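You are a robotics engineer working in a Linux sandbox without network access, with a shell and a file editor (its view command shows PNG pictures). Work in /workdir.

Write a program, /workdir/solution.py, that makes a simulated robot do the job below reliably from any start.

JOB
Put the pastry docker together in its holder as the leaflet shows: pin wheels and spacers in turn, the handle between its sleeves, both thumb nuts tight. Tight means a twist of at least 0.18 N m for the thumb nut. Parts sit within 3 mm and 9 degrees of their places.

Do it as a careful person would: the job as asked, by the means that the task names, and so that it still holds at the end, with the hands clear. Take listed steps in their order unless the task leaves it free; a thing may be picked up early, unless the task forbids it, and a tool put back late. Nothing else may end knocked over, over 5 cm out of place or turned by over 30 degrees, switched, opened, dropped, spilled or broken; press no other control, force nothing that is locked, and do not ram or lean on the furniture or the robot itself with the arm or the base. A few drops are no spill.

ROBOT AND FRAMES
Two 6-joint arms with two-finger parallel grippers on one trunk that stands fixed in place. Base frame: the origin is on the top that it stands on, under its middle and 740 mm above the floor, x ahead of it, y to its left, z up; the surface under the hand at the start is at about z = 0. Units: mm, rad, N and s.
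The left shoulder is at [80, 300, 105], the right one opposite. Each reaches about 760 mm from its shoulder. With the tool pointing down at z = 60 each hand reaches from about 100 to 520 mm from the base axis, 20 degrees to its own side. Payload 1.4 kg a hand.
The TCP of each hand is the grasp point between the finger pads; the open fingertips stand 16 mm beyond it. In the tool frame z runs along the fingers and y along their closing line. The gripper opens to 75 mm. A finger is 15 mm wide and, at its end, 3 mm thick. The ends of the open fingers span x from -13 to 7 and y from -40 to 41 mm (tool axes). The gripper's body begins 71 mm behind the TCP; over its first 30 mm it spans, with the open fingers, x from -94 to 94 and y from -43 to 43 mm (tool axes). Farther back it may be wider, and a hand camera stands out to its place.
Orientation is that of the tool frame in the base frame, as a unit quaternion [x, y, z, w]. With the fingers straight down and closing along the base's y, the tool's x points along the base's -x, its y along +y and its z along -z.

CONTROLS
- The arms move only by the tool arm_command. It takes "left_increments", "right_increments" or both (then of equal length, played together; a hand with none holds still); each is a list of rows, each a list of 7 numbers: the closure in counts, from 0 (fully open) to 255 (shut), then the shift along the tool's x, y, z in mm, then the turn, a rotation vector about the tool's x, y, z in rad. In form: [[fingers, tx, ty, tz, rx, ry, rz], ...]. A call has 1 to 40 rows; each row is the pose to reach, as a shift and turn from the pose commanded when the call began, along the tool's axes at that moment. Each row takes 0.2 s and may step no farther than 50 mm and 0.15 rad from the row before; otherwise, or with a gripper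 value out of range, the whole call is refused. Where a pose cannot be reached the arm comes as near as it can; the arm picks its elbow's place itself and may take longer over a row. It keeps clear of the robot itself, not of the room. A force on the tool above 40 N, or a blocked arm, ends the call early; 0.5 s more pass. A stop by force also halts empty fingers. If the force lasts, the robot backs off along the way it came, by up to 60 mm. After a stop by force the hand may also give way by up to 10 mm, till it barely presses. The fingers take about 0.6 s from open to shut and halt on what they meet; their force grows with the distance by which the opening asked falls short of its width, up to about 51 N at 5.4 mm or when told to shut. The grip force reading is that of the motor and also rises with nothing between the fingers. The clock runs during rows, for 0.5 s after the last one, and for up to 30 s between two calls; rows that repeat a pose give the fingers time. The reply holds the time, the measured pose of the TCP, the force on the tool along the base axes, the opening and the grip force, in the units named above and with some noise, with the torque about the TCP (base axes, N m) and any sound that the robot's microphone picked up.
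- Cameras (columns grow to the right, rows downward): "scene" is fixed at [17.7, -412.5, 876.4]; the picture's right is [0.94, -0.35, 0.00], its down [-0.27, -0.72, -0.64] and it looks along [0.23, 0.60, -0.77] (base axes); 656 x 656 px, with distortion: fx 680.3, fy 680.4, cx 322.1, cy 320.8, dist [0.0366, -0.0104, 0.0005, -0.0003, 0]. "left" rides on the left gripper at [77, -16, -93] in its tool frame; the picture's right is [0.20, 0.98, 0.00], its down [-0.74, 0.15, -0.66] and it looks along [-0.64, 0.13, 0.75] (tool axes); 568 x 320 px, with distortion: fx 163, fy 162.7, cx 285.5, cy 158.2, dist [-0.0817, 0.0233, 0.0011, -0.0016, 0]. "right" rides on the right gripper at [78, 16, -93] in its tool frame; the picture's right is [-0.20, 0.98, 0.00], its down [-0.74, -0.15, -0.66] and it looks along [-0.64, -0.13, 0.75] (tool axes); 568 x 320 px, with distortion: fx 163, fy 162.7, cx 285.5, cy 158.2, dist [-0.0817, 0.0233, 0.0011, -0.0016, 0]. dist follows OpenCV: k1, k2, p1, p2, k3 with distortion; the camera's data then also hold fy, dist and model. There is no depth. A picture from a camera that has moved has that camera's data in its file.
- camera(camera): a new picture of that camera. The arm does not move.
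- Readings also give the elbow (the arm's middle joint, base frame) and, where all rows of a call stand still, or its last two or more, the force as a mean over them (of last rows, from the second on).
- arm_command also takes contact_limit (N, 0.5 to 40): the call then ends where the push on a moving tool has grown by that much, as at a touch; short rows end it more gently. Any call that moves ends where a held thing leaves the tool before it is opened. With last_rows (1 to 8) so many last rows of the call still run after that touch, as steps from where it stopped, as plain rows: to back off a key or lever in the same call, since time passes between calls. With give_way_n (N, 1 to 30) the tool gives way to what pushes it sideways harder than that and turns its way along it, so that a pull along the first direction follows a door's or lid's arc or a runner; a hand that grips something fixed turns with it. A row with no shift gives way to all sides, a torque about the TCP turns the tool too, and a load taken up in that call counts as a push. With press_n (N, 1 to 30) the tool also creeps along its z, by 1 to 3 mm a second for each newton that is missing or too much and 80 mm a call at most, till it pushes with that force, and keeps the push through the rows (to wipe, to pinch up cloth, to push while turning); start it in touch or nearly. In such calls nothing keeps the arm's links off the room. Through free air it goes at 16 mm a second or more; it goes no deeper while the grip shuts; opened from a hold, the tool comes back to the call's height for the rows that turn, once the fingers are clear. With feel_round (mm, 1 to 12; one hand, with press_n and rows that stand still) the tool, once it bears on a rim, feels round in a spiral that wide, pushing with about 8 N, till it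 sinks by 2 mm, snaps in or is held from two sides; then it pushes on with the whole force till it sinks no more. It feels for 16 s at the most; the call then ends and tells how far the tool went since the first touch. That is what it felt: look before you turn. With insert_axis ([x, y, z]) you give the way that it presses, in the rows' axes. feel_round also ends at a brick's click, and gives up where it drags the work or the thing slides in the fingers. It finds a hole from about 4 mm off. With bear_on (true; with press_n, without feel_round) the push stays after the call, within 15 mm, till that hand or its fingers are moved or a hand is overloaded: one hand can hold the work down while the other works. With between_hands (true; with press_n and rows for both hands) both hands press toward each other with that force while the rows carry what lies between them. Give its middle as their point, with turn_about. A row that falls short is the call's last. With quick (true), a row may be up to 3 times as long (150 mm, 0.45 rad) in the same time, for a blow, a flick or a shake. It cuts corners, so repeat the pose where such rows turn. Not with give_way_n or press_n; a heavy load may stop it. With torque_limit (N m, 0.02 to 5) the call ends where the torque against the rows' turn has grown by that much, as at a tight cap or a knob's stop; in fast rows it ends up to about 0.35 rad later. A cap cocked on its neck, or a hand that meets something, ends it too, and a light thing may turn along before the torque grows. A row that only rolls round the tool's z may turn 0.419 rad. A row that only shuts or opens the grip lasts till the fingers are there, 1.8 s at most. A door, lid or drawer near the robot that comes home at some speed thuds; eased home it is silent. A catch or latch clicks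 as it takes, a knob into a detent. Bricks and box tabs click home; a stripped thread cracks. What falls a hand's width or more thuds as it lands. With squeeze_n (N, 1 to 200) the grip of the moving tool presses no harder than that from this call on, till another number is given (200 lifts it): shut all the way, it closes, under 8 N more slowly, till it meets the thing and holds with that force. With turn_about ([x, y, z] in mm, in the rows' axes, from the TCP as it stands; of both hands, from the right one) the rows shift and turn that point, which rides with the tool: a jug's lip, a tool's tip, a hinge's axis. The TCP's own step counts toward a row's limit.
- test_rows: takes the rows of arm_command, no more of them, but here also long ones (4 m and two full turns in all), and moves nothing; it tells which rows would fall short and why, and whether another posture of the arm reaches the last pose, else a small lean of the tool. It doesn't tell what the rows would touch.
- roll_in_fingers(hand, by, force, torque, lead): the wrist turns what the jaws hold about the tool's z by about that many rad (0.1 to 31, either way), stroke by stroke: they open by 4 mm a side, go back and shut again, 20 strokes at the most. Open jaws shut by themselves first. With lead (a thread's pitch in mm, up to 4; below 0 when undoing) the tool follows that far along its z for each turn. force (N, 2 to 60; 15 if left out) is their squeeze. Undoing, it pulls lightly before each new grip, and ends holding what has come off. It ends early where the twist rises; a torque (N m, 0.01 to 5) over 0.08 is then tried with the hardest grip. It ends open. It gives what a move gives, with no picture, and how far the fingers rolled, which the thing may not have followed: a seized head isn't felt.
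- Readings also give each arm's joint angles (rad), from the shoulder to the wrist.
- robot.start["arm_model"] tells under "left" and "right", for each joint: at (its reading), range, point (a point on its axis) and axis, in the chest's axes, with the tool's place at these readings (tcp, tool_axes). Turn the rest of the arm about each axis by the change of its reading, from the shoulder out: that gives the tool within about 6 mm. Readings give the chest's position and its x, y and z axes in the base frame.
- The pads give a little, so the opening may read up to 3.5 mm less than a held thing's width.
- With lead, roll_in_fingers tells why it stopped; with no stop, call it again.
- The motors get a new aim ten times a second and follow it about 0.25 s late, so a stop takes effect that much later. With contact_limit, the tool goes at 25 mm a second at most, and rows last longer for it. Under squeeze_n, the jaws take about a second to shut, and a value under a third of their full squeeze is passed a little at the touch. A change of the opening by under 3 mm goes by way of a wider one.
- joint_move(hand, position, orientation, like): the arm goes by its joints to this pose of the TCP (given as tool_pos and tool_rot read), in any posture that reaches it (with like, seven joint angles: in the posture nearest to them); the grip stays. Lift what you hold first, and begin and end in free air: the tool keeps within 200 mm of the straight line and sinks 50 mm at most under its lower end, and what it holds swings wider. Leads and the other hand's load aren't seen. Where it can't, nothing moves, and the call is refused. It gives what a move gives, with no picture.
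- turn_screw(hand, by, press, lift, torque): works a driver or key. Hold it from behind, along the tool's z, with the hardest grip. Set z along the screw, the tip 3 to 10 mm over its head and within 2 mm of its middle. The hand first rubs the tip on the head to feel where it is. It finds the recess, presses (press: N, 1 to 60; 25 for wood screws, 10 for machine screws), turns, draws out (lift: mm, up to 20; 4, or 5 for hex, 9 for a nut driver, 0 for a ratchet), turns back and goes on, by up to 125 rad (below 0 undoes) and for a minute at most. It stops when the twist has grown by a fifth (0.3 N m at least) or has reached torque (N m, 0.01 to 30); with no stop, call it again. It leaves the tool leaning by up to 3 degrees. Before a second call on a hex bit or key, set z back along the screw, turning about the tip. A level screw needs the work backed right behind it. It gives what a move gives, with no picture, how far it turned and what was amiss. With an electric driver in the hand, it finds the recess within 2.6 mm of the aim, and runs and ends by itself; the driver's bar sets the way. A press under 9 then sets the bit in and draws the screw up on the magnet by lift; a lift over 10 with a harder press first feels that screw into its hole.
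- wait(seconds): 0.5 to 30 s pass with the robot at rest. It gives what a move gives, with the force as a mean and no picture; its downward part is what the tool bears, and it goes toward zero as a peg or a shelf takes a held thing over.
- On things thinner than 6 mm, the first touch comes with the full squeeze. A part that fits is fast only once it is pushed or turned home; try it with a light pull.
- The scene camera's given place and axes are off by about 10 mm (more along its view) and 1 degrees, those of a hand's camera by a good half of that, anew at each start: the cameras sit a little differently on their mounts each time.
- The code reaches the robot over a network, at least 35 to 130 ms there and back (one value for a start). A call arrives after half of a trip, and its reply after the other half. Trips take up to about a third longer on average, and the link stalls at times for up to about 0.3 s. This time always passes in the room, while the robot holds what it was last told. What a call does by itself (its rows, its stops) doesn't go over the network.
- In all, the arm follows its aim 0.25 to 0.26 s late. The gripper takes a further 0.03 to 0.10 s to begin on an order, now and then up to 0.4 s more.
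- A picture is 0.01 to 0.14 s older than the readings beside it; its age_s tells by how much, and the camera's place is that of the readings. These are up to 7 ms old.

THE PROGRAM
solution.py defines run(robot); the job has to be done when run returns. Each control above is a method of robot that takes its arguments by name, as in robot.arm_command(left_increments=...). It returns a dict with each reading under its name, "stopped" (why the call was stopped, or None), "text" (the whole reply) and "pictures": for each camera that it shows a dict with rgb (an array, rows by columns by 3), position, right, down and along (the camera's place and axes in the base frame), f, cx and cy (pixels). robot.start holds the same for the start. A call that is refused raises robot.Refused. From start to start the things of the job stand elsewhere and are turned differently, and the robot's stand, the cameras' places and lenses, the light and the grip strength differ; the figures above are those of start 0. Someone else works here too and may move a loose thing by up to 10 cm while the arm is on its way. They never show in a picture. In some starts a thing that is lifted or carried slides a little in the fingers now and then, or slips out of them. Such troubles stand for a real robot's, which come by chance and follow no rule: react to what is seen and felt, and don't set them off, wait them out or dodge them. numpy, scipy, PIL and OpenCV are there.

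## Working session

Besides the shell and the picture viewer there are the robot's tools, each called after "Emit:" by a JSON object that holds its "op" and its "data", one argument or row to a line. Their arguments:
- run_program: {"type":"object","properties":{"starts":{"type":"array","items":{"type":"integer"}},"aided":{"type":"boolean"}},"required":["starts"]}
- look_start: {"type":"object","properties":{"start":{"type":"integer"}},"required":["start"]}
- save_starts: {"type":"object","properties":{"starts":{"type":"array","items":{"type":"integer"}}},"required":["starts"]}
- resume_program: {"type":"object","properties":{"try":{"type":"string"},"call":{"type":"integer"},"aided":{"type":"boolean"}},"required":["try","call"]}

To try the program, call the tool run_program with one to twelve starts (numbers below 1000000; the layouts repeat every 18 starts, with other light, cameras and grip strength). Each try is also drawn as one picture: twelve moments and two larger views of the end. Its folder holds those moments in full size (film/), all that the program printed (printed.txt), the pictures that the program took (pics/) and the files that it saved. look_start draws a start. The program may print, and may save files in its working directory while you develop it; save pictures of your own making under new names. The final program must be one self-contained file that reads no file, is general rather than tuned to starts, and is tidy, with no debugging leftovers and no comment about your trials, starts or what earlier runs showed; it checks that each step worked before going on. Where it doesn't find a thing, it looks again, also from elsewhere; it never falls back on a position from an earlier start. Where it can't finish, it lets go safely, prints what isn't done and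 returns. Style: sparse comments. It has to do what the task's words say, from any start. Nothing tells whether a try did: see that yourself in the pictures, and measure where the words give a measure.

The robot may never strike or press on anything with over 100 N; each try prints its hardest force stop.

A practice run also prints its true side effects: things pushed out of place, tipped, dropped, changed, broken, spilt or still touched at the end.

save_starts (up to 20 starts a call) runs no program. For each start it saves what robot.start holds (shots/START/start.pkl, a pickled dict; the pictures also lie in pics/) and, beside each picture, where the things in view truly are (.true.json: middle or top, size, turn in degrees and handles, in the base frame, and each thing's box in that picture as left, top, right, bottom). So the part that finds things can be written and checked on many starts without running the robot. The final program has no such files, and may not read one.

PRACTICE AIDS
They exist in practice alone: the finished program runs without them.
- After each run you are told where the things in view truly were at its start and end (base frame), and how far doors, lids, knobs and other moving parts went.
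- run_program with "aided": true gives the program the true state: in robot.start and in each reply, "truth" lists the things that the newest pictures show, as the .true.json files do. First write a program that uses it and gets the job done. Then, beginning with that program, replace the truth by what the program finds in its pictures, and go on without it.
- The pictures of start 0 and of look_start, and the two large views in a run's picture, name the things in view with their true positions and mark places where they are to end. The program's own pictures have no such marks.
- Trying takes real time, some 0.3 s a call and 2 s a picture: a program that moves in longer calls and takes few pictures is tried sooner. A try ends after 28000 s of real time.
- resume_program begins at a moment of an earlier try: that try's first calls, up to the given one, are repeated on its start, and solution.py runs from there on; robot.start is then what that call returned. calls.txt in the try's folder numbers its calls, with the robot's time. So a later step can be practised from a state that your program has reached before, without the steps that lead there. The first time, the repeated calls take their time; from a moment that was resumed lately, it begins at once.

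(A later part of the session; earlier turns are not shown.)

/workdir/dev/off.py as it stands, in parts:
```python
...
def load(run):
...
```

```bash
cd /workdir; for s in 20 21 22 23 24 25 26 27 35; do echo "#### $s"; grep -n "SETBACK\|SEARCH\|FOUND\|set_down\|hold_out\|survey\|NOTE" runs/027_start$s/trace.txt | cut -c1-150 | awk 'NR<=14'; done
```

```text
#### 20
1:[99 166s] survey [] [-901.  715.] ho84 fr62 pl72 ha93 wh93 wh91 wh89 wh89 wh88 sp89 sp88 sp77 sl91 sl83 nu90 nu87 sp93 bo0 ra0
6:[108 200s] set_down nut [350. 135.   0.]
13:[126 224s] set_down handle [201.   0.   0.]
21:[145 255s] hold_out [260. -30.  55.]
217:[620 964s] SETBACK the nut was missed < pick<advance<mount<work<run<run<run<<module><_run_code<_run_module_as_
221:[625 970s] SETBACK the nut is gone from its place < pick<advance<mount<work<run<run<run<<module><_run_code<_run_module_as_
222:[626 972s] SEARCH nut [349.9 133.    7. ]
225:[632 982s] FOUND True nut [385.3  88.8   7. ] [-0.  0.  1.] 0.84
273:[778 1223s] SETBACK the nut is gone from its place < pick<advance<mount<work<run<run<run<<module><_run_code<_run_module_as_
274:[779 1225s] SEARCH nut [329.6  59.8   7. ]
277:[785 1238s] FOUND True nut [329.3  59.4   7. ] [0. 0. 1.] 0.88
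281:[788 1243s] SETBACK the nut is gone from its place < pick<advance<mount<work<run<run<run<<module><_run_code<_run_module_as_
282:[789 1245s] SEARCH nut [329.3  59.4   7. ]
285:[795 1258s] FOUND True nut [329.2  59.4   7. ] [0. 0. 1.] 0.86
#### 21
1:[80 104s] survey [] [-425.  570.] ho82 fr66 pl90 ha91 wh94 wh93 wh92 wh92 wh91 sp93 sp93 sp92 sp88 sl90 sl86 nu93 nu88 bo0 ra0
2:[81 139s] SETBACK no way was found to take the spacer < plan<make_room<prepare<work<run<run<run<<module><_run_code<_run_module
99:[307 471s] SETBACK no way was found to take the spacer < plan<advance<mount<work<run<run<run<<module><_run_code<_run_module_as_
100:[308 474s] SETBACK no way was found to take the spacer < plan<advance<mount<work<run<run<run<<module><_run_code<_run_module_as_
101:[309 475s] SETBACK no way was found to take the spacer < plan<advance<mount<work<run<run<run<<module><_run_code<_run_module_as_
102:[310 476s] SETBACK no way was found to take the spacer < plan<advance<mount<work<run<run<run<<module><_run_code<_run_module_as_
103:[311 478s] SETBACK no way was found to take the spacer < plan<advance<mount<work<run<run<run<<module><_run_code<_run_module_as_
104:[312 479s] SETBACK no way was found to take the spacer < plan<advance<mount<work<run<run<run<<module><_run_code<_run_module_as_
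105:[313 480s] SETBACK no way was found to take the spacer < plan<advance<mount<work<run<run<run<<module><_run_code<_run_module_as_
106:[314 482s] SETBACK no way was found to take the spacer < plan<advance<mount<work<run<run<run<<module><_run_code<_run_module_as_
107:[315 483s] SETBACK no way was found to take the spacer < plan<advance<mount<work<run<run<run<<module><_run_code<_run_module_as_
108:[315 483s] SETBACK no way was found to take the spacer < plan<advance<mount<work<run<run<run<<module><_run_code<_run_module_as_
109:[315 483s] SETBACK no way was found to take the spacer < plan<advance<mount<work<run<run<run<<module><_run_code<_run_module_as_
110:[315 483s] SETBACK no way was found to take the spacer < plan<advance<mount<work<run<run<run<<module><_run_code<_run_module_as_
#### 22
1:[90 144s] survey ['frame'] [-420.  599.] ho86 pl86 ha86 wh95 wh92 wh92 wh92 wh84 sp96 sp96 sp94 sp91 sl82 sl60 nu90 nu81 ra0
6:[103 184s] set_down nut [350. -45.   0.]
10:[111 195s] SEARCH frame [267.3  78.   22. ]
40:[207 449s] FOUND False nut [350.  -44.9   7. ] [-0. -0.  1.] 0.51
41:[207 449s] SETBACK no frame was found < advance<mount<work<run<run<run<<module><_run_code<_run_module_as_main
42:[208 463s] SEARCH frame [267.3  77.8  22. ]
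72:[304 710s] FOUND False nut [350. -45.   7.] [ 0. -0.  1.] 0.51
73:[304 710s] SETBACK no frame was found < advance<mount<work<run<run<run<<module><_run_code<_run_module_as_main
74:[305 721s] SEARCH frame [267.3  77.9  22. ]
104:[402 971s] FOUND False nut [350.  -44.8   7. ] [-0. -0.  1.] 0.51
105:[402 971s] SETBACK no frame was found < advance<mount<work<run<run<run<<module><_run_code<_run_module_as_main
106:[403 984s] SEARCH frame [267.3  77.8  22. ]
127:[470 1162s] FOUND True frame [ 668.1 -291.    24. ] [ 0. -1. -0.] 0.43
128:[470 1162s] SETBACK no way was found to take the frame < plan<advance<mount<work<run<run<run<<module><_run_code<_run_module_as_
#### 23
1:[99 160s] survey [] [-420.  930.] ho85 fr54 pl79 ha77 wh83 wh83 wh79 wh71 wh67 sp68 sl73 sl68 nu84 nu74 sp71 sp71 sp69 bo0 ra0
6:[109 189s] set_down nut [215. 270.   0.]
14:[131 224s] hold_out [260.  40.  55.]
206:[591 874s] SETBACK the plate is held awkwardly < seat_pose<line_up<insert<fit_part<advance<mount<work<run<run<run<<modu
207:[593 876s] SETBACK the plate is held awkwardly < seat_pose<line_up<insert<fit_part<advance<mount<work<run<run<run<<modu
208:[595 877s] SETBACK the plate is held awkwardly < seat_pose<line_up<insert<fit_part<advance<mount<work<run<run<run<<modu
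209:[597 887s] SETBACK the plate is held awkwardly < seat_pose<line_up<insert<fit_part<advance<mount<work<run<run<run<<modu
210:[599 888s] SETBACK the plate is held awkwardly < seat_pose<line_up<insert<fit_part<advance<mount<work<run<run<run<<modu
211:[601 897s] SETBACK the plate is held awkwardly < seat_pose<line_up<insert<fit_part<advance<mount<work<run<run<run<<modu
212:[603 899s] SETBACK the plate is held awkwardly < seat_pose<line_up<insert<fit_part<advance<mount<work<run<run<run<<modu
213:[605 909s] SETBACK the plate is held awkwardly < seat_pose<line_up<insert<fit_part<advance<mount<work<run<run<run<<modu
214:[606 909s] SETBACK the plate is held awkwardly < seat_pose<line_up<insert<fit_part<advance<mount<work<run<run<run<<modu
215:[607 918s] SETBACK the plate is held awkwardly < seat_pose<line_up<insert<fit_part<advance<mount<work<run<run<run<<modu
216:[608 919s] SETBACK the plate is held awkwardly < seat_pose<line_up<insert<fit_part<advance<mount<work<run<run<run<<modu
#### 24
1:[80 98s] survey [] [-454.  564.] ho84 fr56 pl86 ha91 wh93 wh93 wh92 wh92 wh91 sp96 sp95 sp94 sp85 sl91 sl86 nu92 nu91 bo0 ra0
2:[81 133s] SETBACK no way was found to take the spacer < plan<make_room<prepare<work<run<run<run<<module><_run_code<_run_module
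105:[327 480s] SETBACK no way was found to take the spacer < plan<advance<mount<work<run<run<run<<module><_run_code<_run_module_as_
106:[328 483s] SETBACK no way was found to take the spacer < plan<advance<mount<work<run<run<run<<module><_run_code<_run_module_as_
107:[329 484s] SETBACK no way was found to take the spacer < plan<advance<mount<work<run<run<run<<module><_run_code<_run_module_as_
108:[330 485s] SETBACK no way was found to take the spacer < plan<advance<mount<work<run<run<run<<module><_run_code<_run_module_as_
109:[331 486s] SETBACK no way was found to take the spacer < plan<advance<mount<work<run<run<run<<module><_run_code<_run_module_as_
110:[332 488s] SETBACK no way was found to take the spacer < plan<advance<mount<work<run<run<run<<module><_run_code<_run_module_as_
111:[333 489s] SETBACK no way was found to take the spacer < plan<advance<mount<work<run<run<run<<module><_run_code<_run_module_as_
112:[334 490s] SETBACK no way was found to take the spacer < plan<advance<mount<work<run<run<run<<module><_run_code<_run_module_as_
113:[335 492s] SETBACK no way was found to take the spacer < plan<advance<mount<work<run<run<run<<module><_run_code<_run_module_as_
114:[335 492s] SETBACK no way was found to take the spacer < plan<advance<mount<work<run<run<run<<module><_run_code<_run_module_as_
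115:[335 492s] SETBACK no way was found to take the spacer < plan<advance<mount<work<run<run<run<<module><_run_code<_run_module_as_
116:[335 492s] SETBACK no way was found to take the spacer < plan<advance<mount<work<run<run<run<<module><_run_code<_run_module_as_
#### 25
1:[80 103s] survey [] [-420.  570.] ho86 fr68 pl68 ha90 wh91 wh90 wh89 wh88 wh87 sp98 sp98 sp87 sp86 sl86 sl83 nu94 nu91 bo0 ra0
151:[446 653s] SETBACK the arm was held up: stopped in row 1 (left hand): the held thing left the tool; the commanded pose is now the measured one < t
152:[448 655s] SEARCH handle [ 170.5 -144.9   89.5]
155:[456 673s] FOUND True handle [ 164.2 -142.7   12. ] [ 0. -1.  0.] 0.86
156:[456 673s] SETBACK no way was found to take the handle < plan<advance<mount<work<run<run<run<<module><_run_code<_run_module_as_
157:[457 676s] SETBACK no way was found to take the handle < plan<advance<mount<work<run<run<run<<module><_run_code<_run_module_as_
158:[458 678s] SETBACK no way was found to take the handle < plan<advance<mount<work<run<run<run<<module><_run_code<_run_module_as_
159:[459 679s] SETBACK no way was found to take the handle < plan<advance<mount<work<run<run<run<<module><_run_code<_run_module_as_
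160:[460 680s] SETBACK no way was found to take the handle < plan<advance<mount<work<run<run<run<<module><_run_code<_run_module_as_
161:[461 681s] SETBACK no way was found to take the handle < plan<advance<mount<work<run<run<run<<module><_run_code<_run_module_as_
162:[462 682s] SETBACK no way was found to take the handle < plan<advance<mount<work<run<run<run<<module><_run_code<_run_module_as_
163:[463 683s] SETBACK no way was found to take the handle < plan<advance<mount<work<run<run<run<<module><_run_code<_run_module_as_
164:[463 683s] SETBACK no way was found to take the handle < plan<advance<mount<work<run<run<run<<module><_run_code<_run_module_as_
165:[463 683s] SETBACK no way was found to take the handle < plan<advance<mount<work<run<run<run<<module><_run_code<_run_module_as_
#### 26
1:[80 99s] survey [] [-483.  474.] ho85 fr60 pl81 ha94 wh93 wh91 wh91 wh88 wh88 sp96 sp94 sp89 sp75 sl87 sl81 nu92 nu90 bo0 ra0
6:[89 148s] set_down nut [ 215. -135.    0.]
14:[107 182s] hold_out [260. -30.  55.]
203:[559 804s] SETBACK the nut is gone from its place < pick<advance<mount<work<run<run<run<<module><_run_code<_run_module_as_
204:[560 805s] SEARCH nut [ 215. -135.    7.]
207:[566 812s] FOUND True nut [ 227.9 -179.5    7. ] [0. 0. 1.] 0.82
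264:[801 1192s] SETBACK the nut does not run down < screw<mount<work<run<run<run<<module><_run_code<_run_module_as_main
269:[812 1202s] SETBACK the nut does not run down < screw<mount<work<run<run<run<<module><_run_code<_run_module_as_main
274:[824 1214s] SETBACK the nut does not run down < screw<mount<work<run<run<run<<module><_run_code<_run_module_as_main
279:[836 1225s] SETBACK the nut does not run down < screw<mount<work<run<run<run<<module><_run_code<_run_module_as_main
284:[847 1235s] SETBACK the nut does not run down < screw<mount<work<run<run<run<<module><_run_code<_run_module_as_main
289:[858 1246s] SETBACK the nut does not run down < screw<mount<work<run<run<run<<module><_run_code<_run_module_as_main
294:[870 1257s] SETBACK the nut does not run down < screw<mount<work<run<run<run<<module><_run_code<_run_module_as_main
299:[881 1268s] SETBACK the nut does not run down < screw<mount<work<run<run<run<<module><_run_code<_run_module_as_main
#### 27
1:[80 99s] survey [] [-590.  487.] ho82 fr59 pl90 ha77 wh94 wh92 wh91 wh90 wh90 sp96 sp93 sp84 sp79 sl80 sl78 nu88 nu85 bo0 ra0
7:[93 156s] hold_out [260. -30.  55.]
12:[106 177s] SETBACK no free way < route<travel<go<park<hand_over<pick<advance<mount<work<run<run<run<<mo
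27:[146 235s] NOTE heard: thud
109:[318 463s] SETBACK no way was found to take the wheel < plan<advance<mount<work<run<run<run<<module><_run_code<_run_module_as_
110:[319 466s] SETBACK no way was found to take the wheel < plan<advance<mount<work<run<run<run<<module><_run_code<_run_module_as_
111:[320 467s] SETBACK no way was found to take the wheel < plan<advance<mount<work<run<run<run<<module><_run_code<_run_module_as_
112:[321 468s] SETBACK no way was found to take the wheel < plan<advance<mount<work<run<run<run<<module><_run_code<_run_module_as_
113:[322 470s] SETBACK no way was found to take the wheel < plan<advance<mount<work<run<run<run<<module><_run_code<_run_module_as_
114:[322 470s] SETBACK no way was found to take the wheel < plan<advance<mount<work<run<run<run<<module><_run_code<_run_module_as_
115:[322 470s] SETBACK no way was found to take the wheel < plan<advance<mount<work<run<run<run<<module><_run_code<_run_module_as_
116:[322 470s] SETBACK no way was found to take the wheel < plan<advance<mount<work<run<run<run<<module><_run_code<_run_module_as_
117:[322 470s] SETBACK no way was found to take the wheel < plan<advance<mount<work<run<run<run<<module><_run_code<_run_module_as_
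118:[322 470s] SETBACK no way was found to take the wheel < plan<advance<mount<work<run<run<run<<module><_run_code<_run_module_as_
#### 35
1:[99 163s] survey [] [-420.  689.] ho79 fr59 pl59 ha86 wh88 wh81 wh80 wh77 wh74 sp88 sp75 sp74 sp69 sl81 sl81 nu87 nu82 bo0 ra0
6:[110 198s] set_down sleeve [215. 180.   0.]
8:[114 206s] SETBACK the hand was held up: stopped in row 5 (left hand): the force on the tool passed its limit at 59 N (the readings are from after t
9:[116 208s] set_down sleeve [260.  90.   0.]
16:[137 242s] set_down nut [215. 180.   0.]
24:[156 271s] hold_out [260. -30.  55.]
63:[240 403s] SETBACK the arm was held up: stopped in row 9 (left hand): the held thing left the tool; the commanded pose is now the measured one < tr
64:[242 405s] SEARCH wheel [293.2 400.4 213.7]
67:[248 412s] FOUND True wheel [328.  458.4   7. ] [0. 0. 1.] 0.74
139:[399 636s] SETBACK the wheel was missed < pick<advance<mount<work<run<run<run<<module><_run_code<_run_module_as_
143:[411 648s] SETBACK the wheel was missed < pick<advance<mount<work<run<run<run<<module><_run_code<_run_module_as_
193:[519 835s] SETBACK the arm was held up: stopped in row 1 (left hand): the held thing left the tool; the commanded pose is now the measured one < t
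194:[521 836s] SEARCH plate [416.4 272.   90.8]
197:[527 847s] FOUND True plate [416.4 263.3  15.5] [-0. -0.  1.] 0.63
```

```bash
cd /workdir; cat dev/off.py dev/t18.py dev/t19.py dev/dry.py dev/lk.py dev/mont.py dev/lay.py
```

```text
import os; os.environ['OMP_NUM_THREADS']='1'; os.environ['OPENBLAS_NUM_THREADS']='1'
import pickle,glob,time,sys
from sol import *
from mont import mont,rundir
np.set_printoptions(precision=1,suppress=True,linewidth=200)
class Fake:
    Refused=KeyError
def load(run):
    d=rundir(run); L=pickle.load(open(d+'/log.pkl','rb')); r=Fake(); r.start=L[0][2]; r.dir=d; r.log=L
    link=Link(r); arms={h:Arm(link,h) for h in('left','right')}; pics=[]; last=r.start; truth={}
    files=sorted([f for f in glob.glob(d+'/pics/*.png') if '/000_' not in f],key=lambda f:int(os.path.basename(f).split('_')[0]))
    for i,(n,k,x) in enumerate(L):
        if 'left_tool_pos' in x: last=x
        for t in x.get('truth') or []: truth.setdefault((t['name'],*t['centre']),t)
        if n=='camera':
            f=files.pop(0)
            if k['camera']=='scene': continue
            h=k['camera']; p=dict(x['pictures'][h]); p['rgb']=cv2.imread(f)[:,:,::-1]; pics.append((i,h,p,last))
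    return r,arms,pics,list(truth.values())
def view(arms,pic):
    i,h,p,last=pic; arms[h].link.reply=last; v=View(arms[h],p); v.i=i; return v
def bgr(im): return np.ascontiguousarray(np.clip(im[...,::-1],0,255).astype(np.uint8))
RUNS=['22.0','22.1']+[f'23.{i}' for i in range(2,8)]
def overlay(v,things,k=3,box=None,others=()):
    im=cv2.resize(bgr(v.rgb),None,fx=k,fy=k,interpolation=cv2.INTER_CUBIC)
    for t in things:
        for u in (v.outline(t,[o for o in others if o is not t])[:,3:5]+.5)*k-.5:
            x,y=int(round(u[0])),int(round(u[1])); im[max(0,y):y+2,max(0,x):x+2]=(0,255,0)
    if box is not None:
        u=(v.locate(np.array(box[0],float))[0]*k).astype(int).clip(0,[568*k,320*k]); r=box[1]*k; im=np.pad(im,((r,r),(r,r),(0,0)))[u[1]:u[1]+2*r,u[0]:u[0]+2*r]
    return im
from ck import *
def desc(arm,tool):
    q=arm.solve(tool); return '%s t%.0f q%s'%(arm.side[0],np.degrees(np.arccos(-tool[2,2])),np.degrees(q).round().astype(int))
def fixjob(run):
    J=getjob(run,'0' if run.startswith('25') else 'survey'); T=J.table
    for a in T.arms: a.failures=[]
    if not hasattr(T,'footings'): T.footings=[block(*arm.chain.base[:2], 20, 0, 72, 200) for arm in T.arms]
    J.lay_out(); return J
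if __name__=='__main__':
  V='-v' in sys.argv
  for run in [a for a in sys.argv[1:] if a!='-v']:
    J=fixjob(run); T=J.table; print(run,'holder',J.places[0].pose[:2,3])
    t=time.time()
    for part in [thing for kind in WIDTHS for thing in J.loose(kind) if kind != "frame"]:
        last = max(i for i, place in enumerate(J.places) if place.kind == part.kind)
        later = [Thing(place.kind, place.pose, None) for place in J.places[:last]]
        try:
            _, arm, tool, stop = J.plan([part], J.places[last], later)
            if stop.base is None: print('  room:',part.kind,part.middle,'->',stop.pose[:2,3],desc(arm,tool)); part.pose=stop.pose
        except Setback as e: print('  room FAIL',part.kind,part.middle,e)
    print('  make_room %.0fs'%(time.time()-t))
    for place in J.places:
        rests=[a.rest for a in T.arms]
        for k in range(3):
            t=time.time()
            try: part,arm,tool,stop=J.plan(J.loose(place.kind),place)
            except (Setback,ValueError) as e: print('  FAIL',place.kind,e); break
            T.active=arm; hold=inv(part.pose)@tool
            sc,tools,strokes=rate_places(arm,stop,hold[None] if part.kind not in ROUND else (spin(Z,np.arctan2(hold[X,Y],hold[Y,Y]))@hold)[None],T.obstacles(arm,[part]))
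            b=sc[0].argmax()
            if V or stop is not place or place.kind in('frame','plate','nut','handle') or sc[0,b]<12: print('  %-6s %s %s | %s %.0f st%d %s %.1fs'%(place.kind,part.middle[:2].round(),desc(arm,tool),desc(arm,tools[0,b]),sc[0,b],strokes[0,b],'' if stop is place else 'RELAY %s %.0f'%(stop.pose[:3,3],np.degrees(heading(stop.pose))),time.time()-t))
            part.pose=stop.pose
            if stop is not place and part.kind=='frame': arm.rest=arm.solve(tools[0,b])
            if stop is place:
                part.landmark=False; break
        for a,r in zip(T.arms,rests): a.rest=r
from t18 import *
def why(arm,q,blocks,op,T=None):
    if not arm.chain.margin(q)>0.02: return 'range %s'%np.degrees(q).round()
    base=arm.gap(q[None],[],op)[0]; g=[arm.gap(q[None],[b],op)[0] for b in blocks]; i=int(np.argmin(g))
    return 'own %.0f'%base if g[i]>=base-1e-6 else '%.0f %s'%(g[i],np.round(blocks[i],1))
if __name__=='__main__':
  J=table(sys.argv[1]); T=J.table
  fr=J.loose('frame')[0]; costs,grips=map(np.array,zip(*GRIPS['frame']))
  for arm in T.arms:
    for nm,tools,hs in(('pick',fr.pose@grips,[65,30,0]),('place',J.places[0].pose@grips,J.places[0].heights)):
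        for tool in tools:
            q=arm.solve(shift(z=np.array(hs))@tool); hand=hand_balls(32,arm.drawn_mount[:3,3])
            print(arm.side,nm,tool[:3,3],np.degrees(q[0]).round(),why(arm,q[0],T.obstacles(arm,[fr]),32),why(arm,q[-1],T.obstacles(arm,[fr]),32))
"""Dry run of the job logic from a checkpoint with a kinematic fake robot and no vision."""
from ck import *
import random,os
os.chdir('/tmp'); open('trace.txt','w')
import sol
G=vars(sol); exec(open('/workdir/dev/harness.py').read(),G); 
class FakeBot:
    Refused=KeyError
    def __init__(s): s.log=[0]; s.t=0
    def setup(s,J): s.J=J; s.reply=dict(J.table.link.reply); s.reply['text']=''; s.slip=SLIP
    def wait(s,**k): s.log.append(0); return s.reply
    def arm_command(s,press_n=None,insert_axis=None,torque_limit=None,quick=False,squeeze_n=None,**k):
        s.log.append(0); (name,rows),=k.items(); side=name[:-11]; J=s.J; arm=[a for a in J.arms if a.side==side][0]; rows=np.array(rows); assert len(rows)<=40 and np.isfinite(rows).all()
        T=twist(np.vstack([np.zeros(6),rows[:,1:]])); d=untwist(inv(T[:-1])@T[1:]); f=3 if quick else 1
        assert norm(d[:,:3],axis=1).max()<=50*f and norm(d[:,3:],axis=1).max()<=.15*f,('step',np.abs(d).max(0))
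        r=s.reply=dict(s.reply); r['stopped']=None; r['time']+=.2*len(rows)+.6; place=J.places[min(J.done,15)]
        pose=arm.read_pose@T[-1]; tq=.07
        if torque_limit and place.turned>5.8: pose=arm.read_pose@T[len(T)//2]; r['stopped']='torque'
        elif squeeze_n is None and place.turned>5.8 and len(rows)<3: tq=.6
        if press_n and arm.load is not None:
            p=arm.tool(arm.chain.solve(pose))@arm.load.pose; z=min(apply(p,arm.load.shape.corners)[:,2]); floor=0
            if norm((p-place.pose)[:2,3])<15: floor=min(apply(place.pose,arm.load.shape.corners)[:,2])+((11 if norm((p-place.pose)[:2,3])>2.5 else 6) if place.screwed else 0)
            pose=pose@shift(*np.array(insert_axis)*min(z-floor,2.5*len(rows)))
        q=arm.chain.solve(pose); ja=np.zeros(7); ja[arm.chain.joints]=q*arm.chain.signs+Chain.REST; r[side+'_joint angles']=ja; r[side+'_wrist_torque']=[0,0,tq]
        w=75-rows[-1,0]/3.4
        if rows[-1,0]==255:
            if r[side+'_grip_width']>1 and getattr(s,side,0)!=255:
                t=min([t for t in J.table.things if t.kind in WIDTHS],key=lambda t:norm(t.balls[:,:3]-arm.tool()[:3,3],axis=1).min()+.3*norm(t.middle-arm.tool()[:3,3])*(t.kind in ROUND)-(12 if t.kind==place.kind else 0)); w=WIDTHS[t.kind]
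            else: w=r[side+'_grip_width']
            if arm.load is not None and not press_n and len(rows)>4 and w>1 and random.random()<s.slip: w=0; r['stopped']='left the tool'
        setattr(s,side,rows[-1,0]); r[side+'_grip_width']=w
        return r
class V: sightings={}; pose=None
def look(T,arm,doubt=False): T.link.robot.log+=[0,0]; arm.load is not None and setattr(arm.load,'support',1); return V()
def search(T,kind,near,views=()):
    p=next(free_spots(kind,near,T.obstacles(None))); t=Thing(kind,p@(inv(RESTS[kind][0])@random.choice(RESTS[kind]) if FALL else np.eye(4)),None); T.note(t,t.pose); T.things.append(t); return True
Table.look=look; Table.refind=lambda T,t,v:True; Table.search=search
class E: support=.9
G['examine']=lambda *a:E
exec(open('/workdir/dev/tracing.py').read().replace("; checkpoint(J, str(J.done))",""),G)
SLIP=float(sys.argv[2]) if len(sys.argv)>2 else 0; FALL=len(sys.argv)>3; random.seed(1)
run=sys.argv[1]; J=getjob(run,'0' if int(run.split('.')[0])>=25 else 'survey'); bot=FakeBot(); T=J.table; T.link.robot=bot
fresh=dict(clear_height=0,unseen=[],giver=None)
for k,v in fresh.items(): J.__dict__.setdefault(k,v)
for a in T.arms: a.failures=[]
J.lay_out(); bot.setup(J); G['JOB'].append(J); t=time.time()
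J.prepare=J.make_room
try: J.work()
except Setback as e: print('STOP',e)
J.withdraw(); print(run,'done',J.done,G['now'](J),'%.0fs'%(time.time()-t)); print('\n'.join(l[:100] for l in G['OUT'] if 'SETBACK' in l))
"""lk.py RUN.start k crop calls...: pictures of looks with the fitted outlines"""
from off import *
def getlooks(run):
    r,arms,pics,_=load(run); LK={l['call']:l for l in pickle.load(open(r.dir+'/looks.pkl','rb'))}
    return r,arms,{p[0]:p for p in pics},LK
def mkview(arms,P,LK,c):
    v=view(arms,P[c]); l=LK[c]; a=v.arm
    a.errors[11:]=untwist(inv(a.drawn_mount)@l['mount']); v.pose=l['pose']; v.cover_hand(); return v,l
if __name__=='__main__':
    r,arms,P,LK=getlooks(sys.argv[1]); k=int(sys.argv[2]); rad=int(sys.argv[3]); ims=[]
    for c in map(int,sys.argv[4:]):
        v,l=mkview(arms,P,LK,c); T=[Thing(kk,p,None) for kk,p,lm in l['things']]
        if l['load']: T.append(Thing(l['load'][0],l['tool']@l['load'][1],None))
        box=(apply(l['tool'],[0,0,10.]),rad) if rad else None
        ims+=[overlay(v,[],k,box),overlay(v,T,k,box,T)]
    mont(ims,'/workdir/v/a.png',4 if rad else 2,1)
import sys,cv2,numpy as np,glob,os
def mont(ims,out,cols=2,k=1.5,labels=None):
    o=[]
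    for i,im in enumerate(ims):
        im=cv2.resize(im,None,fx=k,fy=k,interpolation=cv2.INTER_CUBIC if k>1 else cv2.INTER_AREA) if k!=1 else im.copy()
        if labels: cv2.putText(im,str(labels[i]),(5,20),0,.6,(255,0,255),2)
        o.append(im)
    H=max(i.shape[0] for i in o);W=max(i.shape[1] for i in o)
    o=[np.pad(i,((0,H-i.shape[0]),(0,W-i.shape[1]),(0,0))) for i in o]
    while len(o)%cols: o.append(o[0]*0)
    cv2.imwrite(out,np.vstack([np.hstack(o[i:i+cols]) for i in range(0,len(o),cols)]))
def rundir(a):
    r,_,s=str(a).partition('.'); return sorted(glob.glob(f'/workdir/runs/{int(r):03d}_start{s or "*"}'))[0]
if __name__=='__main__':
    run=rundir(sys.argv[1]); cols=int(sys.argv[2]); k=float(sys.argv[3])
    crop=None; a=sys.argv[4:]
    if a and ',' in a[0]: crop=list(map(int,a[0].split(','))); a=a[1:]
    f=[]
    for x in a:
        if '-' in x:
            lo,hi=map(int,x.split('-')); f+=[g for g in sorted(glob.glob(run+'/pics/*.png'),key=lambda g:int(os.path.basename(g).split('_')[0])) if lo<=int(os.path.basename(g).split('_')[0])<=hi]
        else: f+=glob.glob(run+f'/pics/{int(x):03d}_*.png')
    ims=[cv2.imread(x) for x in f]
    if crop: ims=[i[crop[1]:crop[3],crop[0]:crop[2]] for i in ims]
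    mont(ims,'/workdir/v/a.png',cols,k,[os.path.basename(x)[:-4] for x in f])
import json,glob,pickle,numpy as np
for s in range(18):
    T={}
    for f in glob.glob(f'/workdir/shots/{s}/pics/*.true.json'):
        for t in json.load(open(f))['things']: T[(t['name'],tuple(np.round(t['centre'])))]=t
    o={}
    for (n,c),t in T.items(): o.setdefault(n,[]).append((int(c[0]),int(c[1]))+((int(t['yaw']),) if n in('docker frame','docker handle','cheek plate') else ()))
    print(s,'; '.join(f"{k.split()[-1]}:"+' '.join(','.join(map(str,x)) for x in v) for k,v in sorted(o.items())))
```

```bash
cd /workdir; sed -n '1,24p;212,232p;268,290p' runs/027_start20/trace.txt | cut -c1-170; cd dev; python3 lk.py 27.20 2 0 619 625 778 2>&1 | tail -3
```

```text
[99 166s] survey [] [-901.  715.] ho84 fr62 pl72 ha93 wh93 wh91 wh89 wh89 wh88 sp89 sp88 sp77 sl91 sl83 nu90 nu87 sp93 bo0 ra0
[100 185s] pick nut [251.1  34.3   7. ] right tilt 24
[103 193s]   look r[61, 12, 9, -49, -3, -8] fix [0.6 2.1 0.8] n11 
[103 193s]   refind nut True 0.82 [ 0.  0. -0.]
[108 200s]   picked w24.2
[108 200s] set_down nut [350. 135.   0.]
[111 204s]   look r[56, 48, -46, -30, 2, 3] fix [1.  2.2 1.5] n9 load nut 0.57 d[ 0.7 -0.3  0.6] [-0. -0. -0.] w24.2
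[113 207s]   sink 2.0 -> -2.0 (aim -1.0) (3,) [-2.9 -2.3] n1 rz 28.6 F [1.6 0.7 4.6] w24.2
[115 210s] pick handle [114.5   5.3  12.2] right tilt 20
[118 215s]   look r[79, -3, 25, -45, 4, 9] fix [0.7 0.9 0.7] n8 
[118 215s]   refind handle True 0.92 [-0.  0.  0.]
[126 224s]   picked w22.6
[126 224s] set_down handle [201.   0.   0.]
[129 229s]   look r[60, 14, 6, -34, -17, -59] fix [0.9 2.4 0.6] n11 load handle 0.85 d[ 1.8  0.6 -2.1] [ 0.  0. -0.] w22.6
[132 234s]   sink 6.8 -> 0.5 (aim -1.0) (3,) [ 1.5 -0.9] n2 rz 26.1 F [-1.8 -0.9  2.5] w22.6
[134 237s] === step 0 frame
[134 237s] pick frame [ 344.1 -154.3   24. ] right tilt 26
[137 246s]   look r[26, 0, 19, -33, 23, 63] fix [1.1 1.  1.7] n9 
[137 246s]   refind frame True 0.66 [ 0.1  0.2 -0. ]
[145 255s]   picked w9.6
[145 255s] hold_out [260. -30.  55.]
[148 262s]   look r[84, 3, 49, -67, -62, 103] fix [-0.7 -1.  -0.3] n13 load frame 0.64 d[ 2.9 -0.4 -1.2] [-0. -0.  0.] w9.6
[148 262s] pick frame [263.5 -25.1 117.7] left tilt 28
[151 269s]   look l[-54, 8, -19, -19, -2, 2] fix [ 0.4 -1.5 -0.2] n5 
[612 952s]   confirm plate 0.70
[612 952s] === step 14 nut
[612 952s] pick nut [349.8 133.3   7. ] left tilt 24
[615 958s]   look l[-26, 9, 13, -35, -20, -57] fix [ 2.1  1.4 -1.4] n6  frame [-0.7  0.2 -0.1] [ 0.   0.  -0.1]
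[615 958s]   refind nut True 0.85 [-0.  -0.3 -0. ]
[620 964s] SETBACK the nut was missed < pick<advance<mount<work<run<run<run<<module><_run_code<_run_module_as_
[622 967s] pick nut [349.6 133.    7. ] left tilt 24
[625 970s]   look l[-26, 9, 13, -34, -20, -58] fix [ 1.1  0.8 -0.7] n5  frame [-0.2  0.1  0. ] [ 0.  -0.  -0.3]
[625 970s]   refind nut False 0.06 [0. 0. 0.]
[625 970s] SETBACK the nut is gone from its place < pick<advance<mount<work<run<run<run<<module><_run_code<_run_module_as_
[626 972s] SEARCH nut [349.9 133.    7. ]
[629 979s]   look l[-10, -14, 12, -23, -30, 80] fix [-0.2  0.5  0.2] n5  frame [0.2 0.  0. ] [-0.  -0.   0.1]
[632 982s]   look l[-15, 3, 4, -27, -20, 95] fix [-1.5 -0.   1. ] n4  frame [-0.4 -0.2  0. ] [-0.1 -0.  -0.1]
[632 982s] FOUND True nut [385.3  88.8   7. ] [-0.  0.  1.] 0.84
[632 982s] pick nut [385.3  88.8   7. ] left tilt 24
[636 994s]   look l[-31, 17, 4, -40, -15, -37] fix [ 0.9  1.5 -0.9] n3 
[636 994s]   refind nut True 0.80 [ 0.1  0.  -0. ]
[646 1004s]   picked w24.8
[649 1010s]   look l[-32, -13, 9, -11, 23, 64] fix [ 0.7 -0.6  0.1] n2 load nut 0.55 d[-1.   0.8 -1.2] [ 2. -0. -0.] w24.8 frame [-0.4  0.3  0. ] [-0.5 -0.1  0. ]
[651 1013s]   approach [0.  6.5] [0.3 0.3]
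[653 1016s]   sink 13.9 -> 10.4 (aim 3.0) (3,) [0.9 0.1] n2 rz 189.9 F [-2.   2.3  1.5] w24.8
[775 1218s]   confirm nut 0.55
[775 1218s] === step 15 nut
[775 1218s] pick nut [329.6  59.8   7. ] left tilt 16
[778 1223s]   look l[-43, 15, 4, -36, 10, 36] fix [-0.7  0.5  1. ] n4  frame [-0.1  0.1 -0. ] [-0.3  0.1 -0.8]
[778 1223s]   refind nut False 0.00 [0. 0. 0.]
[778 1223s] SETBACK the nut is gone from its place < pick<advance<mount<work<run<run<run<<module><_run_code<_run_module_as_
[779 1225s] SEARCH nut [329.6  59.8   7. ]
[782 1231s]   look l[-45, 8, -2, -26, 20, -95] fix [ 0.   0.4 -0. ] n4  frame [ 0.2 -0.4  0. ] [-0.  -0.  -0.5]
[785 1238s]   look l[-50, 6, -3, -32, 0, 39] fix [-0.1  1.3  0.9] n4  frame [-0.1  0.1 -0. ] [ 0.2  0.  -0.9]
[785 1238s] FOUND True nut [329.3  59.4   7. ] [0. 0. 1.] 0.88
[785 1238s] pick nut [329.3  59.4   7. ] left tilt 16
[788 1243s]   look l[-43, 15, 5, -38, 8, 32] fix [-0.2 -0.3  1.3] n4  frame [-0.2  0.1 -0. ] [-0.1  0.1 -0.7]
[788 1243s]   refind nut False 0.00 [0. 0. 0.]
[788 1243s] SETBACK the nut is gone from its place < pick<advance<mount<work<run<run<run<<module><_run_code<_run_module_as_
[789 1245s] SEARCH nut [329.3  59.4   7. ]
[792 1252s]   look l[-45, 8, -2, -25, 20, -95] fix [-0.8  0.8 -0.5] n4  frame [ 0.3 -0.6  0. ] [-0.  -0.  -0.5]
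[795 1258s]   look l[-50, 6, -3, -33, 0, 40] fix [0.1 1.1 0.9] n4  frame [-0.1  0.  -0. ] [ 0.2  0.  -0.9]
[795 1258s] FOUND True nut [329.2  59.4   7. ] [0. 0. 1.] 0.86
[795 1258s] pick nut [329.2  59.4   7. ] left tilt 16
[798 1265s]   look l[-43, 15, 4, -37, 9, 32] fix [ 0.  -0.3  1.4] n4  frame [-0.2  0.1  0. ] [ 0.   0.  -0.2]
[798 1265s]   refind nut False 0.00 [0. 0. 0.]
[798 1265s] SETBACK the nut is gone from its place < pick<advance<mount<work<run<run<run<<module><_run_code<_run_module_as_
[799 1266s] SEARCH nut [329.2  59.4   7. ]
    v=view(arms,P[c]); l=LK[c]; a=v.arm
                ~^^^
KeyError: 619
```

```bash
cd /workdir; sed -n '203,270p' runs/027_start26/trace.txt | cut -c1-150
```

```text
[559 804s] SETBACK the nut is gone from its place < pick<advance<mount<work<run<run<run<<module><_run_code<_run_module_as_
[560 805s] SEARCH nut [ 215. -135.    7.]
[563 809s]   look r[34, -20, 29, -15, 0, 0] fix [-0.2 -0.3 -0.1] n4 
[566 812s]   look r[70, -15, 19, -19, 1, 0] fix [ 0.2 -0.  -0.3] n4  frame [0.2 0.4 0. ] [-0.1  0.   0.3]
[566 812s] FOUND True nut [ 227.9 -179.5    7. ] [0. 0. 1.] 0.82
[566 812s] pick nut [ 227.9 -179.5    7. ] right tilt 40
[569 819s]   look r[55, -28, 48, -35, -37, -61] fix [ 0.4 -0.2 -0.4] n6  frame [-0.3  0.4  0.1] [ 0.1  0.  -0.2]
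[569 819s]   refind nut True 0.78 [-0. -0. -0.]
[575 826s]   picked w24.1
[578 832s]   look r[42, 9, -7, -21, 34, 59] fix [ 0.4  0.  -0.4] n2 load nut 0.60 d[-0.1 -0.3 -0.5] [-0.  1.  0.] w24.1 frame [ 0.1  0.  -0.1] [0.  0.
[583 837s]   approach [0.  6.5] [ 0.3 -0.4]
[585 840s]   sink 13.4 -> 11.5 (aim 3.0) (3,) [-0.8  0.8] n2 rz 181.9 F [2.6 0.9 7.4] w24.1
[588 842s]   look r[41, 10, -8, -21, 37, 62] fix [ 0.5 -0.6 -0.4] n2 load nut 0.59 d[ 0.1 -0.1 -0.2] [-0.  0.  0.] w24.1 frame [-0.3 -0.   0. ] [ 0.1 
[593 847s]   approach [0. 0.] [-0.2  0.2]
[595 850s]   sink 14.3 -> 8.7 (aim 10.0) (3,) [1.5 1.2] n2 rz 179.1 F [1.5 0.9 1.9] w24.1
[596 853s]   swing -105/-105 dz -8.0 rz 172.6 T 0.09 w24.1 
[600 856s]   look r[64, 8, -5, -24, -37, -51] fix [ 0.8  0.7 -0.5] n5  frame [-0.2  0.4  0. ] [-0.3 -0.   0.4]
[600 856s]   confirm nut 0.53
[600 856s] screw
[603 863s]   look r[45, 15, -19, -11, 27, 59] fix [-0.2  0.1 -0.6] n3  frame [ 0.6  0.4 -0.1] [-0.6  0.2  0.4]
[608 871s]   swing -104/-105 dz 0.4 rz 179.3 T 0.05 w24.9 
[612 878s]   swing -104/-105 dz 1.0 rz 179.7 T 0.09 w24.3 
[617 886s]   swing -105/-105 dz 0.0 rz 178.4 T 0.06 w24.9 
[621 893s]   swing -105/-105 dz 0.4 rz 178.4 T 0.08 w24.3 
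[627 902s]   swing -105/-105 dz 0.1 rz 177.9 T 0.06 w24.9 
[631 909s]   swing -104/-105 dz 1.7 rz 179.1 T 0.10 w24.6 
[637 918s]   swing -104/-105 dz 0.1 rz 177.2 T 0.07 w25.0 
[642 926s]   swing -105/-105 dz 0.1 rz 177.0 T 0.07 w24.8 
[646 933s]   swing -104/-105 dz 0.4 rz 176.9 T 0.11 w24.8 
[650 941s]   swing -105/-105 dz 1.0 rz 177.3 T 0.10 w24.9 
[654 948s]   swing -104/-105 dz 1.2 rz 177.2 T 0.08 w24.6 
[660 957s]   swing -105/-105 dz -0.3 rz 175.4 T 0.08 w24.9 
[665 964s]   swing -105/-105 dz 0.5 rz 175.9 T 0.08 w24.3 
[669 972s]   swing -105/-105 dz 1.2 rz 176.3 T 0.07 w24.9 
[674 980s]   swing -104/-105 dz 0.5 rz 175.3 T 0.06 w24.4 
[679 988s]   swing -104/-105 dz 1.2 rz 175.7 T 0.06 w25.0 
[683 996s]   swing -105/-105 dz 0.1 rz 174.4 T 0.06 w24.3 
[689 1005s]   swing -105/-105 dz 0.4 rz 174.3 T -0.01 w25.0 
[694 1013s]   swing -105/-105 dz 0.1 rz 173.7 T 0.06 w24.6 
[698 1020s]   swing -105/-105 dz -0.3 rz 173.2 T 0.07 w25.1 
[703 1028s]   swing -105/-105 dz -0.2 rz 173.0 T 0.08 w24.5 
[708 1037s]   swing -104/-105 dz -0.3 rz 172.9 T 0.01 w25.0 
[714 1046s]   swing -105/-105 dz 0.7 rz 173.9 T 0.11 w24.5 
[719 1054s]   swing -105/-105 dz -0.4 rz 172.9 T 0.08 w25.0 
[723 1061s]   swing -105/-105 dz 0.9 rz 174.1 T 0.03 w24.5 
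[728 1068s]   swing -105/-105 dz -0.3 rz 173.0 T 0.09 w24.8 
[732 1076s]   swing -105/-105 dz 0.3 rz 173.5 T 0.13 w25.0 
[736 1084s]   swing -105/-105 dz -0.0 rz 173.2 T 0.12 w24.6 
[741 1091s]   swing -105/-105 dz 0.4 rz 173.6 T 0.10 w25.1 
[745 1099s]   swing -105/-105 dz 0.5 rz 173.6 T 0.05 w24.6 
[749 1106s]   swing -105/-105 dz 0.0 rz 173.2 T 0.09 w24.9 
[754 1114s]   swing -105/-105 dz 0.3 rz 173.5 T 0.08 w24.6 
[759 1122s]   swing -105/-105 dz -0.5 rz 172.7 T 0.06 w25.5 
[763 1130s]   swing -104/-105 dz 0.6 rz 173.7 T 0.11 w24.4 
[768 1138s]   swing -104/-105 dz -0.1 rz 173.1 T 0.06 w24.9 
[772 1145s]   swing -105/-105 dz 0.3 rz 173.5 T 0.08 w24.2 
[777 1153s]   swing -104/-105 dz 0.2 rz 173.4 T 0.09 w25.2 
[782 1162s]   swing -105/-105 dz 0.1 rz 173.3 T 0.10 w24.5 
[787 1170s]   swing -105/-105 dz 0.6 rz 173.8 T 0.09 w25.0 
[792 1178s]   swing -104/-105 dz 0.1 rz 173.3 T 0.01 w24.8 
[798 1187s]   swing -105/-105 dz 0.9 rz 174.0 T 0.06 w25.0 
[801 1192s] SETBACK the nut does not run down < screw<mount<work<run<run<run<<module><_run_code<_run_module_as_main
[805 1195s]   look r[45, 15, -18, -11, 28, 60] fix [-0.1 -0.2 -1. ] n3  frame [ 0.6  0.4 -0.1] [-0.6  0.2  0.4]
[805 1195s]   confirm nut 0.51
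[805 1195s] screw
[808 1198s]   look r[45, 15, -18, -11, 28, 60] fix [ 0.3 -0.3 -0.8] n3  frame [ 0.4  0.4 -0.1] [-0.6  0.1  0.3]
[812 1202s] SETBACK the nut does not run down < screw<mount<work<run<run<run<<module><_run_code<_run_module_as_main
[816 1205s]   look r[45, 15, -18, -11, 28, 60] fix [ 0.6 -0.5 -0.6] n3  frame [ 0.5  0.3 -0.1] [-0.5  0.2  0.3]
```

```bash
cd /workdir; ls runs/027_start26 | head -40; cat runs/027_start26/printed.txt | tail -20; cd dev; python3 - <<'E'
import pickle,numpy as np
np.set_printoptions(precision=2,suppress=True,linewidth=200)
L=pickle.load(open('../runs/027_start26/log.pkl','rb'))
for i in range(684,725):
    n,k,x=L[i]; rows=k.get('right_increments'); 
    print(i,n,len(rows) if rows else '',{a:b for a,b in k.items() if 'incr' not in a},rows[-1][0] if rows else '',np.array(x['right_contact_force']),np.array(x['right_wrist_torque']),x['right_grip_width'],x['right_finger_force'],x['stopped'])
E
```

```text
calls.txt
ck_0.pkl
ck_1.pkl
ck_10.pkl
ck_11.pkl
ck_12.pkl
ck_13.pkl
ck_14.pkl
ck_2.pkl
ck_3.pkl
ck_4.pkl
ck_5.pkl
ck_6.pkl
ck_7.pkl
ck_8.pkl
ck_9.pkl
film
film.png
log.pkl
looks.pkl
pics
printed.txt
solution.py
trace.txt
Stopped: the nut does not run down.
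Not fitted: nut, nut
done 14 [940 1330s] cpu 159 heard []
[903 1289s] SETBACK the nut does not run down < screw<mount<work<run<run<run<<module><_run
[915 1301s] SETBACK the nut does not run down < screw<mount<work<run<run<run<<module><_run
[926 1312s] SETBACK the nut does not run down < screw<mount<work<run<run<run<<module><_run
[937 1323s] SETBACK the nut does not run down < screw<mount<work<run<run<run<<module><_run
684 arm_command 1 {} 129 [-0.2 -1.8 -0.4] [0.05 0.03 0.03] 37.1 0.1 None
685 arm_command 5 {'quick': True} 129 [-4.9 -2.5 -4.2] [-0.01 -0.09 -0.07] 37.1 0.2 None
686 arm_command 1 {} 129 [-2.9 -0.5 -1.9] [-0.02 -0.03 -0.02] 37.1 0.1 None
687 arm_command 1 {} 129 [-4.2 -4.5 -4. ] [-0.01 -0.08 -0.06] 37.1 0.1 None
688 arm_command 1 {'squeeze_n': 25} 255 [-0.8 -1.1 -0.4] [ 0.04 -0.02  0.03] 25.0 24.0 None
689 arm_command 14 {'torque_limit': 0.25} 255 [1.6 4.1 3.8] [-0.06  0.06 -0.01] 25.0 23.9 None
690 arm_command 1 {} 129 [-0.4 -2.2 -1.9] [0.04 0.09 0.03] 37.2 0.0 None
691 arm_command 5 {'quick': True} 129 [-4.9 -3.1 -2.9] [ 0.03  0.   -0.08] 37.2 0.1 None
692 arm_command 1 {} 129 [ 0.8 -0.6  1. ] [-0.04  0.01 -0.02] 37.2 0.0 None
693 arm_command 1 {'squeeze_n': 25} 255 [-0.3 -0.2  0.2] [ 0.03 -0.01 -0.02] 24.6 24.8 None
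694 arm_command 14 {'torque_limit': 0.25} 255 [-1.8 -4.5  0.3] [0.05 0.07 0.06] 24.6 23.9 None
695 arm_command 1 {} 129 [-0.8 -3.2 -1.2] [0.   0.03 0.04] 37.5 0.0 None
696 arm_command 5 {'quick': True} 129 [-4.1 -3.5 -3.4] [ 0.02 -0.06 -0.07] 37.5 0.1 None
697 arm_command 1 {'squeeze_n': 25} 255 [ 0.4  0.3 -0.5] [0.02 0.   0.  ] 25.2 24.2 None
698 arm_command 14 {'torque_limit': 0.25} 255 [-1.6 -5.4 -0.5] [0.06 0.04 0.07] 25.1 23.7 None
699 arm_command 1 {} 129 [0.9 2.6 1.4] [ 0.    0.08 -0.02] 36.8 0.1 None
700 arm_command 5 {'quick': True} 129 [-6.  -3.1 -2.8] [ 0.05 -0.03 -0.05] 36.8 0.0 None
701 arm_command 1 {} 129 [-1.7 -1.8 -1.9] [ 0.01 -0.03  0.01] 36.8 0.0 None
702 arm_command 1 {'squeeze_n': 25} 255 [-1.2  0.1  0.8] [ 0.02 -0.01  0.02] 24.5 25.0 None
703 arm_command 14 {'torque_limit': 0.25} 255 [-1.2 -4.7 -0.2] [0.06 0.06 0.08] 24.5 24.9 None
704 arm_command 1 {} 129 [-0.9 -0.5 -1.3] [0.02 0.05 0.  ] 36.5 0.1 None
705 arm_command 5 {'quick': True} 129 [-4.8 -4.2 -3.7] [ 0.01 -0.02 -0.08] 36.5 0.2 None
706 arm_command 1 {} 129 [-2.6 -1.8 -1.1] [-0.03 -0.01 -0.05] 36.5 0.0 None
707 arm_command 1 {'squeeze_n': 25} 255 [1.2 0.5 1.2] [-0.05  0.02 -0.04] 25.0 25.5 None
708 arm_command 14 {'torque_limit': 0.25} 255 [-3.  -4.1 -0.7] [ 0.05 -0.02  0.01] 25.0 25.5 None
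709 arm_command 1 {} 129 [-2.7 -2.3 -2. ] [0.04 0.03 0.04] 37.0 0.1 None
710 arm_command 5 {'quick': True} 129 [-3.9 -3.4 -3.8] [-0.06  0.   -0.09] 37.0 0.0 None
711 arm_command 1 {} 129 [-3.4 -1.4 -1.5] [-0.01  0.01 -0.03] 37.0 0.1 None
712 arm_command 1 {} 129 [1.5 1.5 2. ] [ 0.01  0.02 -0.01] 37.0 0.1 None
713 arm_command 1 {'squeeze_n': 25} 255 [ 0.   0.4 -0.7] [-0.01 -0.04 -0.01] 24.5 23.8 None
714 arm_command 14 {'torque_limit': 0.25} 255 [-0.6 -0.4  0. ] [0.   0.09 0.11] 24.5 23.8 None
715 arm_command 1 {} 129 [-1.  -0.2  1.5] [0.01 0.08 0.03] 36.7 0.0 None
716 arm_command 5 {'quick': True} 129 [-4.5 -4.2 -3.8] [ 0.06 -0.02 -0.03] 36.7 0.0 None
717 arm_command 1 {} 129 [-2.7 -3.6 -1.6] [ 0.04 -0.06  0.03] 36.7 0.0 None
718 arm_command 1 {'squeeze_n': 25} 255 [1.8 0.  0.9] [-0.02 -0.01 -0.03] 25.0 25.3 None
719 arm_command 14 {'torque_limit': 0.25} 255 [-1.3 -3.5  0.7] [0.1  0.04 0.08] 25.0 24.7 None
720 arm_command 1 {} 129 [-1.7 -2.9 -1.7] [0.03 0.04 0.04] 37.2 0.1 None
721 arm_command 5 {'quick': True} 129 [-3.3 -0.6 -1.4] [-0.02 -0.09 -0.06] 37.2 0.0 None
722 arm_command 1 {'squeeze_n': 25} 255 [-1.1 -0.7 -0.4] [ 0.02 -0.01  0.  ] 24.5 24.4 None
723 arm_command 14 {'torque_limit': 0.25} 255 [-2.3 -5.2 -0.9] [-0.02 -0.03  0.03] 24.5 24.2 None
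724 arm_command 1 {} 129 [0.2 0.4 0.7] [0.02 0.03 0.03] 36.5 0.1 None
```

```bash
cd /workdir/dev; python3 lk.py 27.20 2 0 615 625 778; cp ../v/a.png ../v/b.png; for s in 18 19 28; do grep -B3 -A1 "screwed" ../runs/027_start$s/trace.txt | cut -c1-110; grep -c swing ../runs/027_start$s/trace.txt; done
```

```text
[634 1018s]   swing -32/-33 dz -0.1 rz 174.1 T 0.30 w24.3 
[635 1019s]   swing -36/-36 dz -0.3 rz 173.8 T 0.48 w24.3 
[636 1020s]   swing -39/-39 dz 0.0 rz 174.2 T 0.43 w24.3 
[638 1023s]   screwed 6.20
[640 1024s]   look l[-29, -23, 18, -26, 10, 15] fix [ 0.2 -0.3  0. ] n4  frame [-0.2 -0.6 -0.1] [-0.1 -0.   0.
--
[772 1242s]   swing -55/-56 dz -0.6 rz 173.0 T 0.36 w24.7 
[773 1243s]   swing -58/-59 dz -0.1 rz 173.5 T 0.47 w24.7 
[774 1244s]   swing -61/-62 dz 0.3 rz 173.8 T 0.51 w24.7 
[776 1246s]   screwed 6.23
[778 1247s]   look l[-32, -17, 15, -28, -8, -14] fix [ 0.3  0.5 -0.1] n4  frame [-0.1  0.1  0. ] [ 0.  -0.   0
57
[719 1077s]   swing -62/-63 dz -0.3 rz 166.4 T 0.24 w24.0 
[720 1077s]   swing -65/-66 dz -0.3 rz 166.4 T 0.45 w24.0 
[721 1078s]   swing -69/-69 dz -0.8 rz 166.0 T 0.46 w24.0 
[723 1080s]   screwed 6.15
[725 1082s]   look l[21, -32, 23, -15, -13, -30] fix [ 0.   0.5 -0.6] n5  frame [-0.6 -0.1 -0.1] [-0.1 -0.3 -0
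--
[898 1334s]   swing -71/-71 dz -0.3 rz 170.6 T 0.42 w24.0 
[899 1334s]   swing -74/-74 dz 0.5 rz 171.4 T 0.47 w24.0 
[900 1335s]   swing -77/-77 dz 0.2 rz 171.3 T 0.52 w24.0 
[902 1338s]   screwed 6.20
[904 1339s]   look l[3, -23, 15, -3, -17, -52] fix [ 0.4  1.1 -0.1] n4  frame [0.3 0.3 0. ] [ 0.2 -0.   0.2]
64
[698 999s]   swing -47/-47 dz 0.9 rz 177.6 T 0.42 w24.7 
[699 1000s]   swing -50/-50 dz 1.2 rz 177.9 T 0.52 w24.7 
[700 1000s]   swing -53/-53 dz 1.2 rz 178.1 T 0.55 w24.7 
[702 1002s]   screwed 6.25
[704 1004s]   look r[43, -13, 11, -28, -4, -5] fix [ 0.8  0.7 -0.2] n4  frame [-0.2  0.3  0. ] [ 0.4  0.1 -0.3
--
[838 1210s]   swing -104/-104 dz -0.4 rz 176.9 T 0.45 w23.7 
[839 1210s]   swing -106/-107 dz 0.1 rz 177.5 T 0.45 w23.7 
[840 1212s] NOTE right hand out of reach, approached as far as the arm can: row 1 (row 1: the arm can't take t
[841 1213s]   screwed 6.10
[843 1214s]   look r[43, -10, 7, -14, -28, -50] fix [0.6 0.9 0.5] n4  frame [0.2 0.  0. ] [ 0.  -0.   0.1]
53
```

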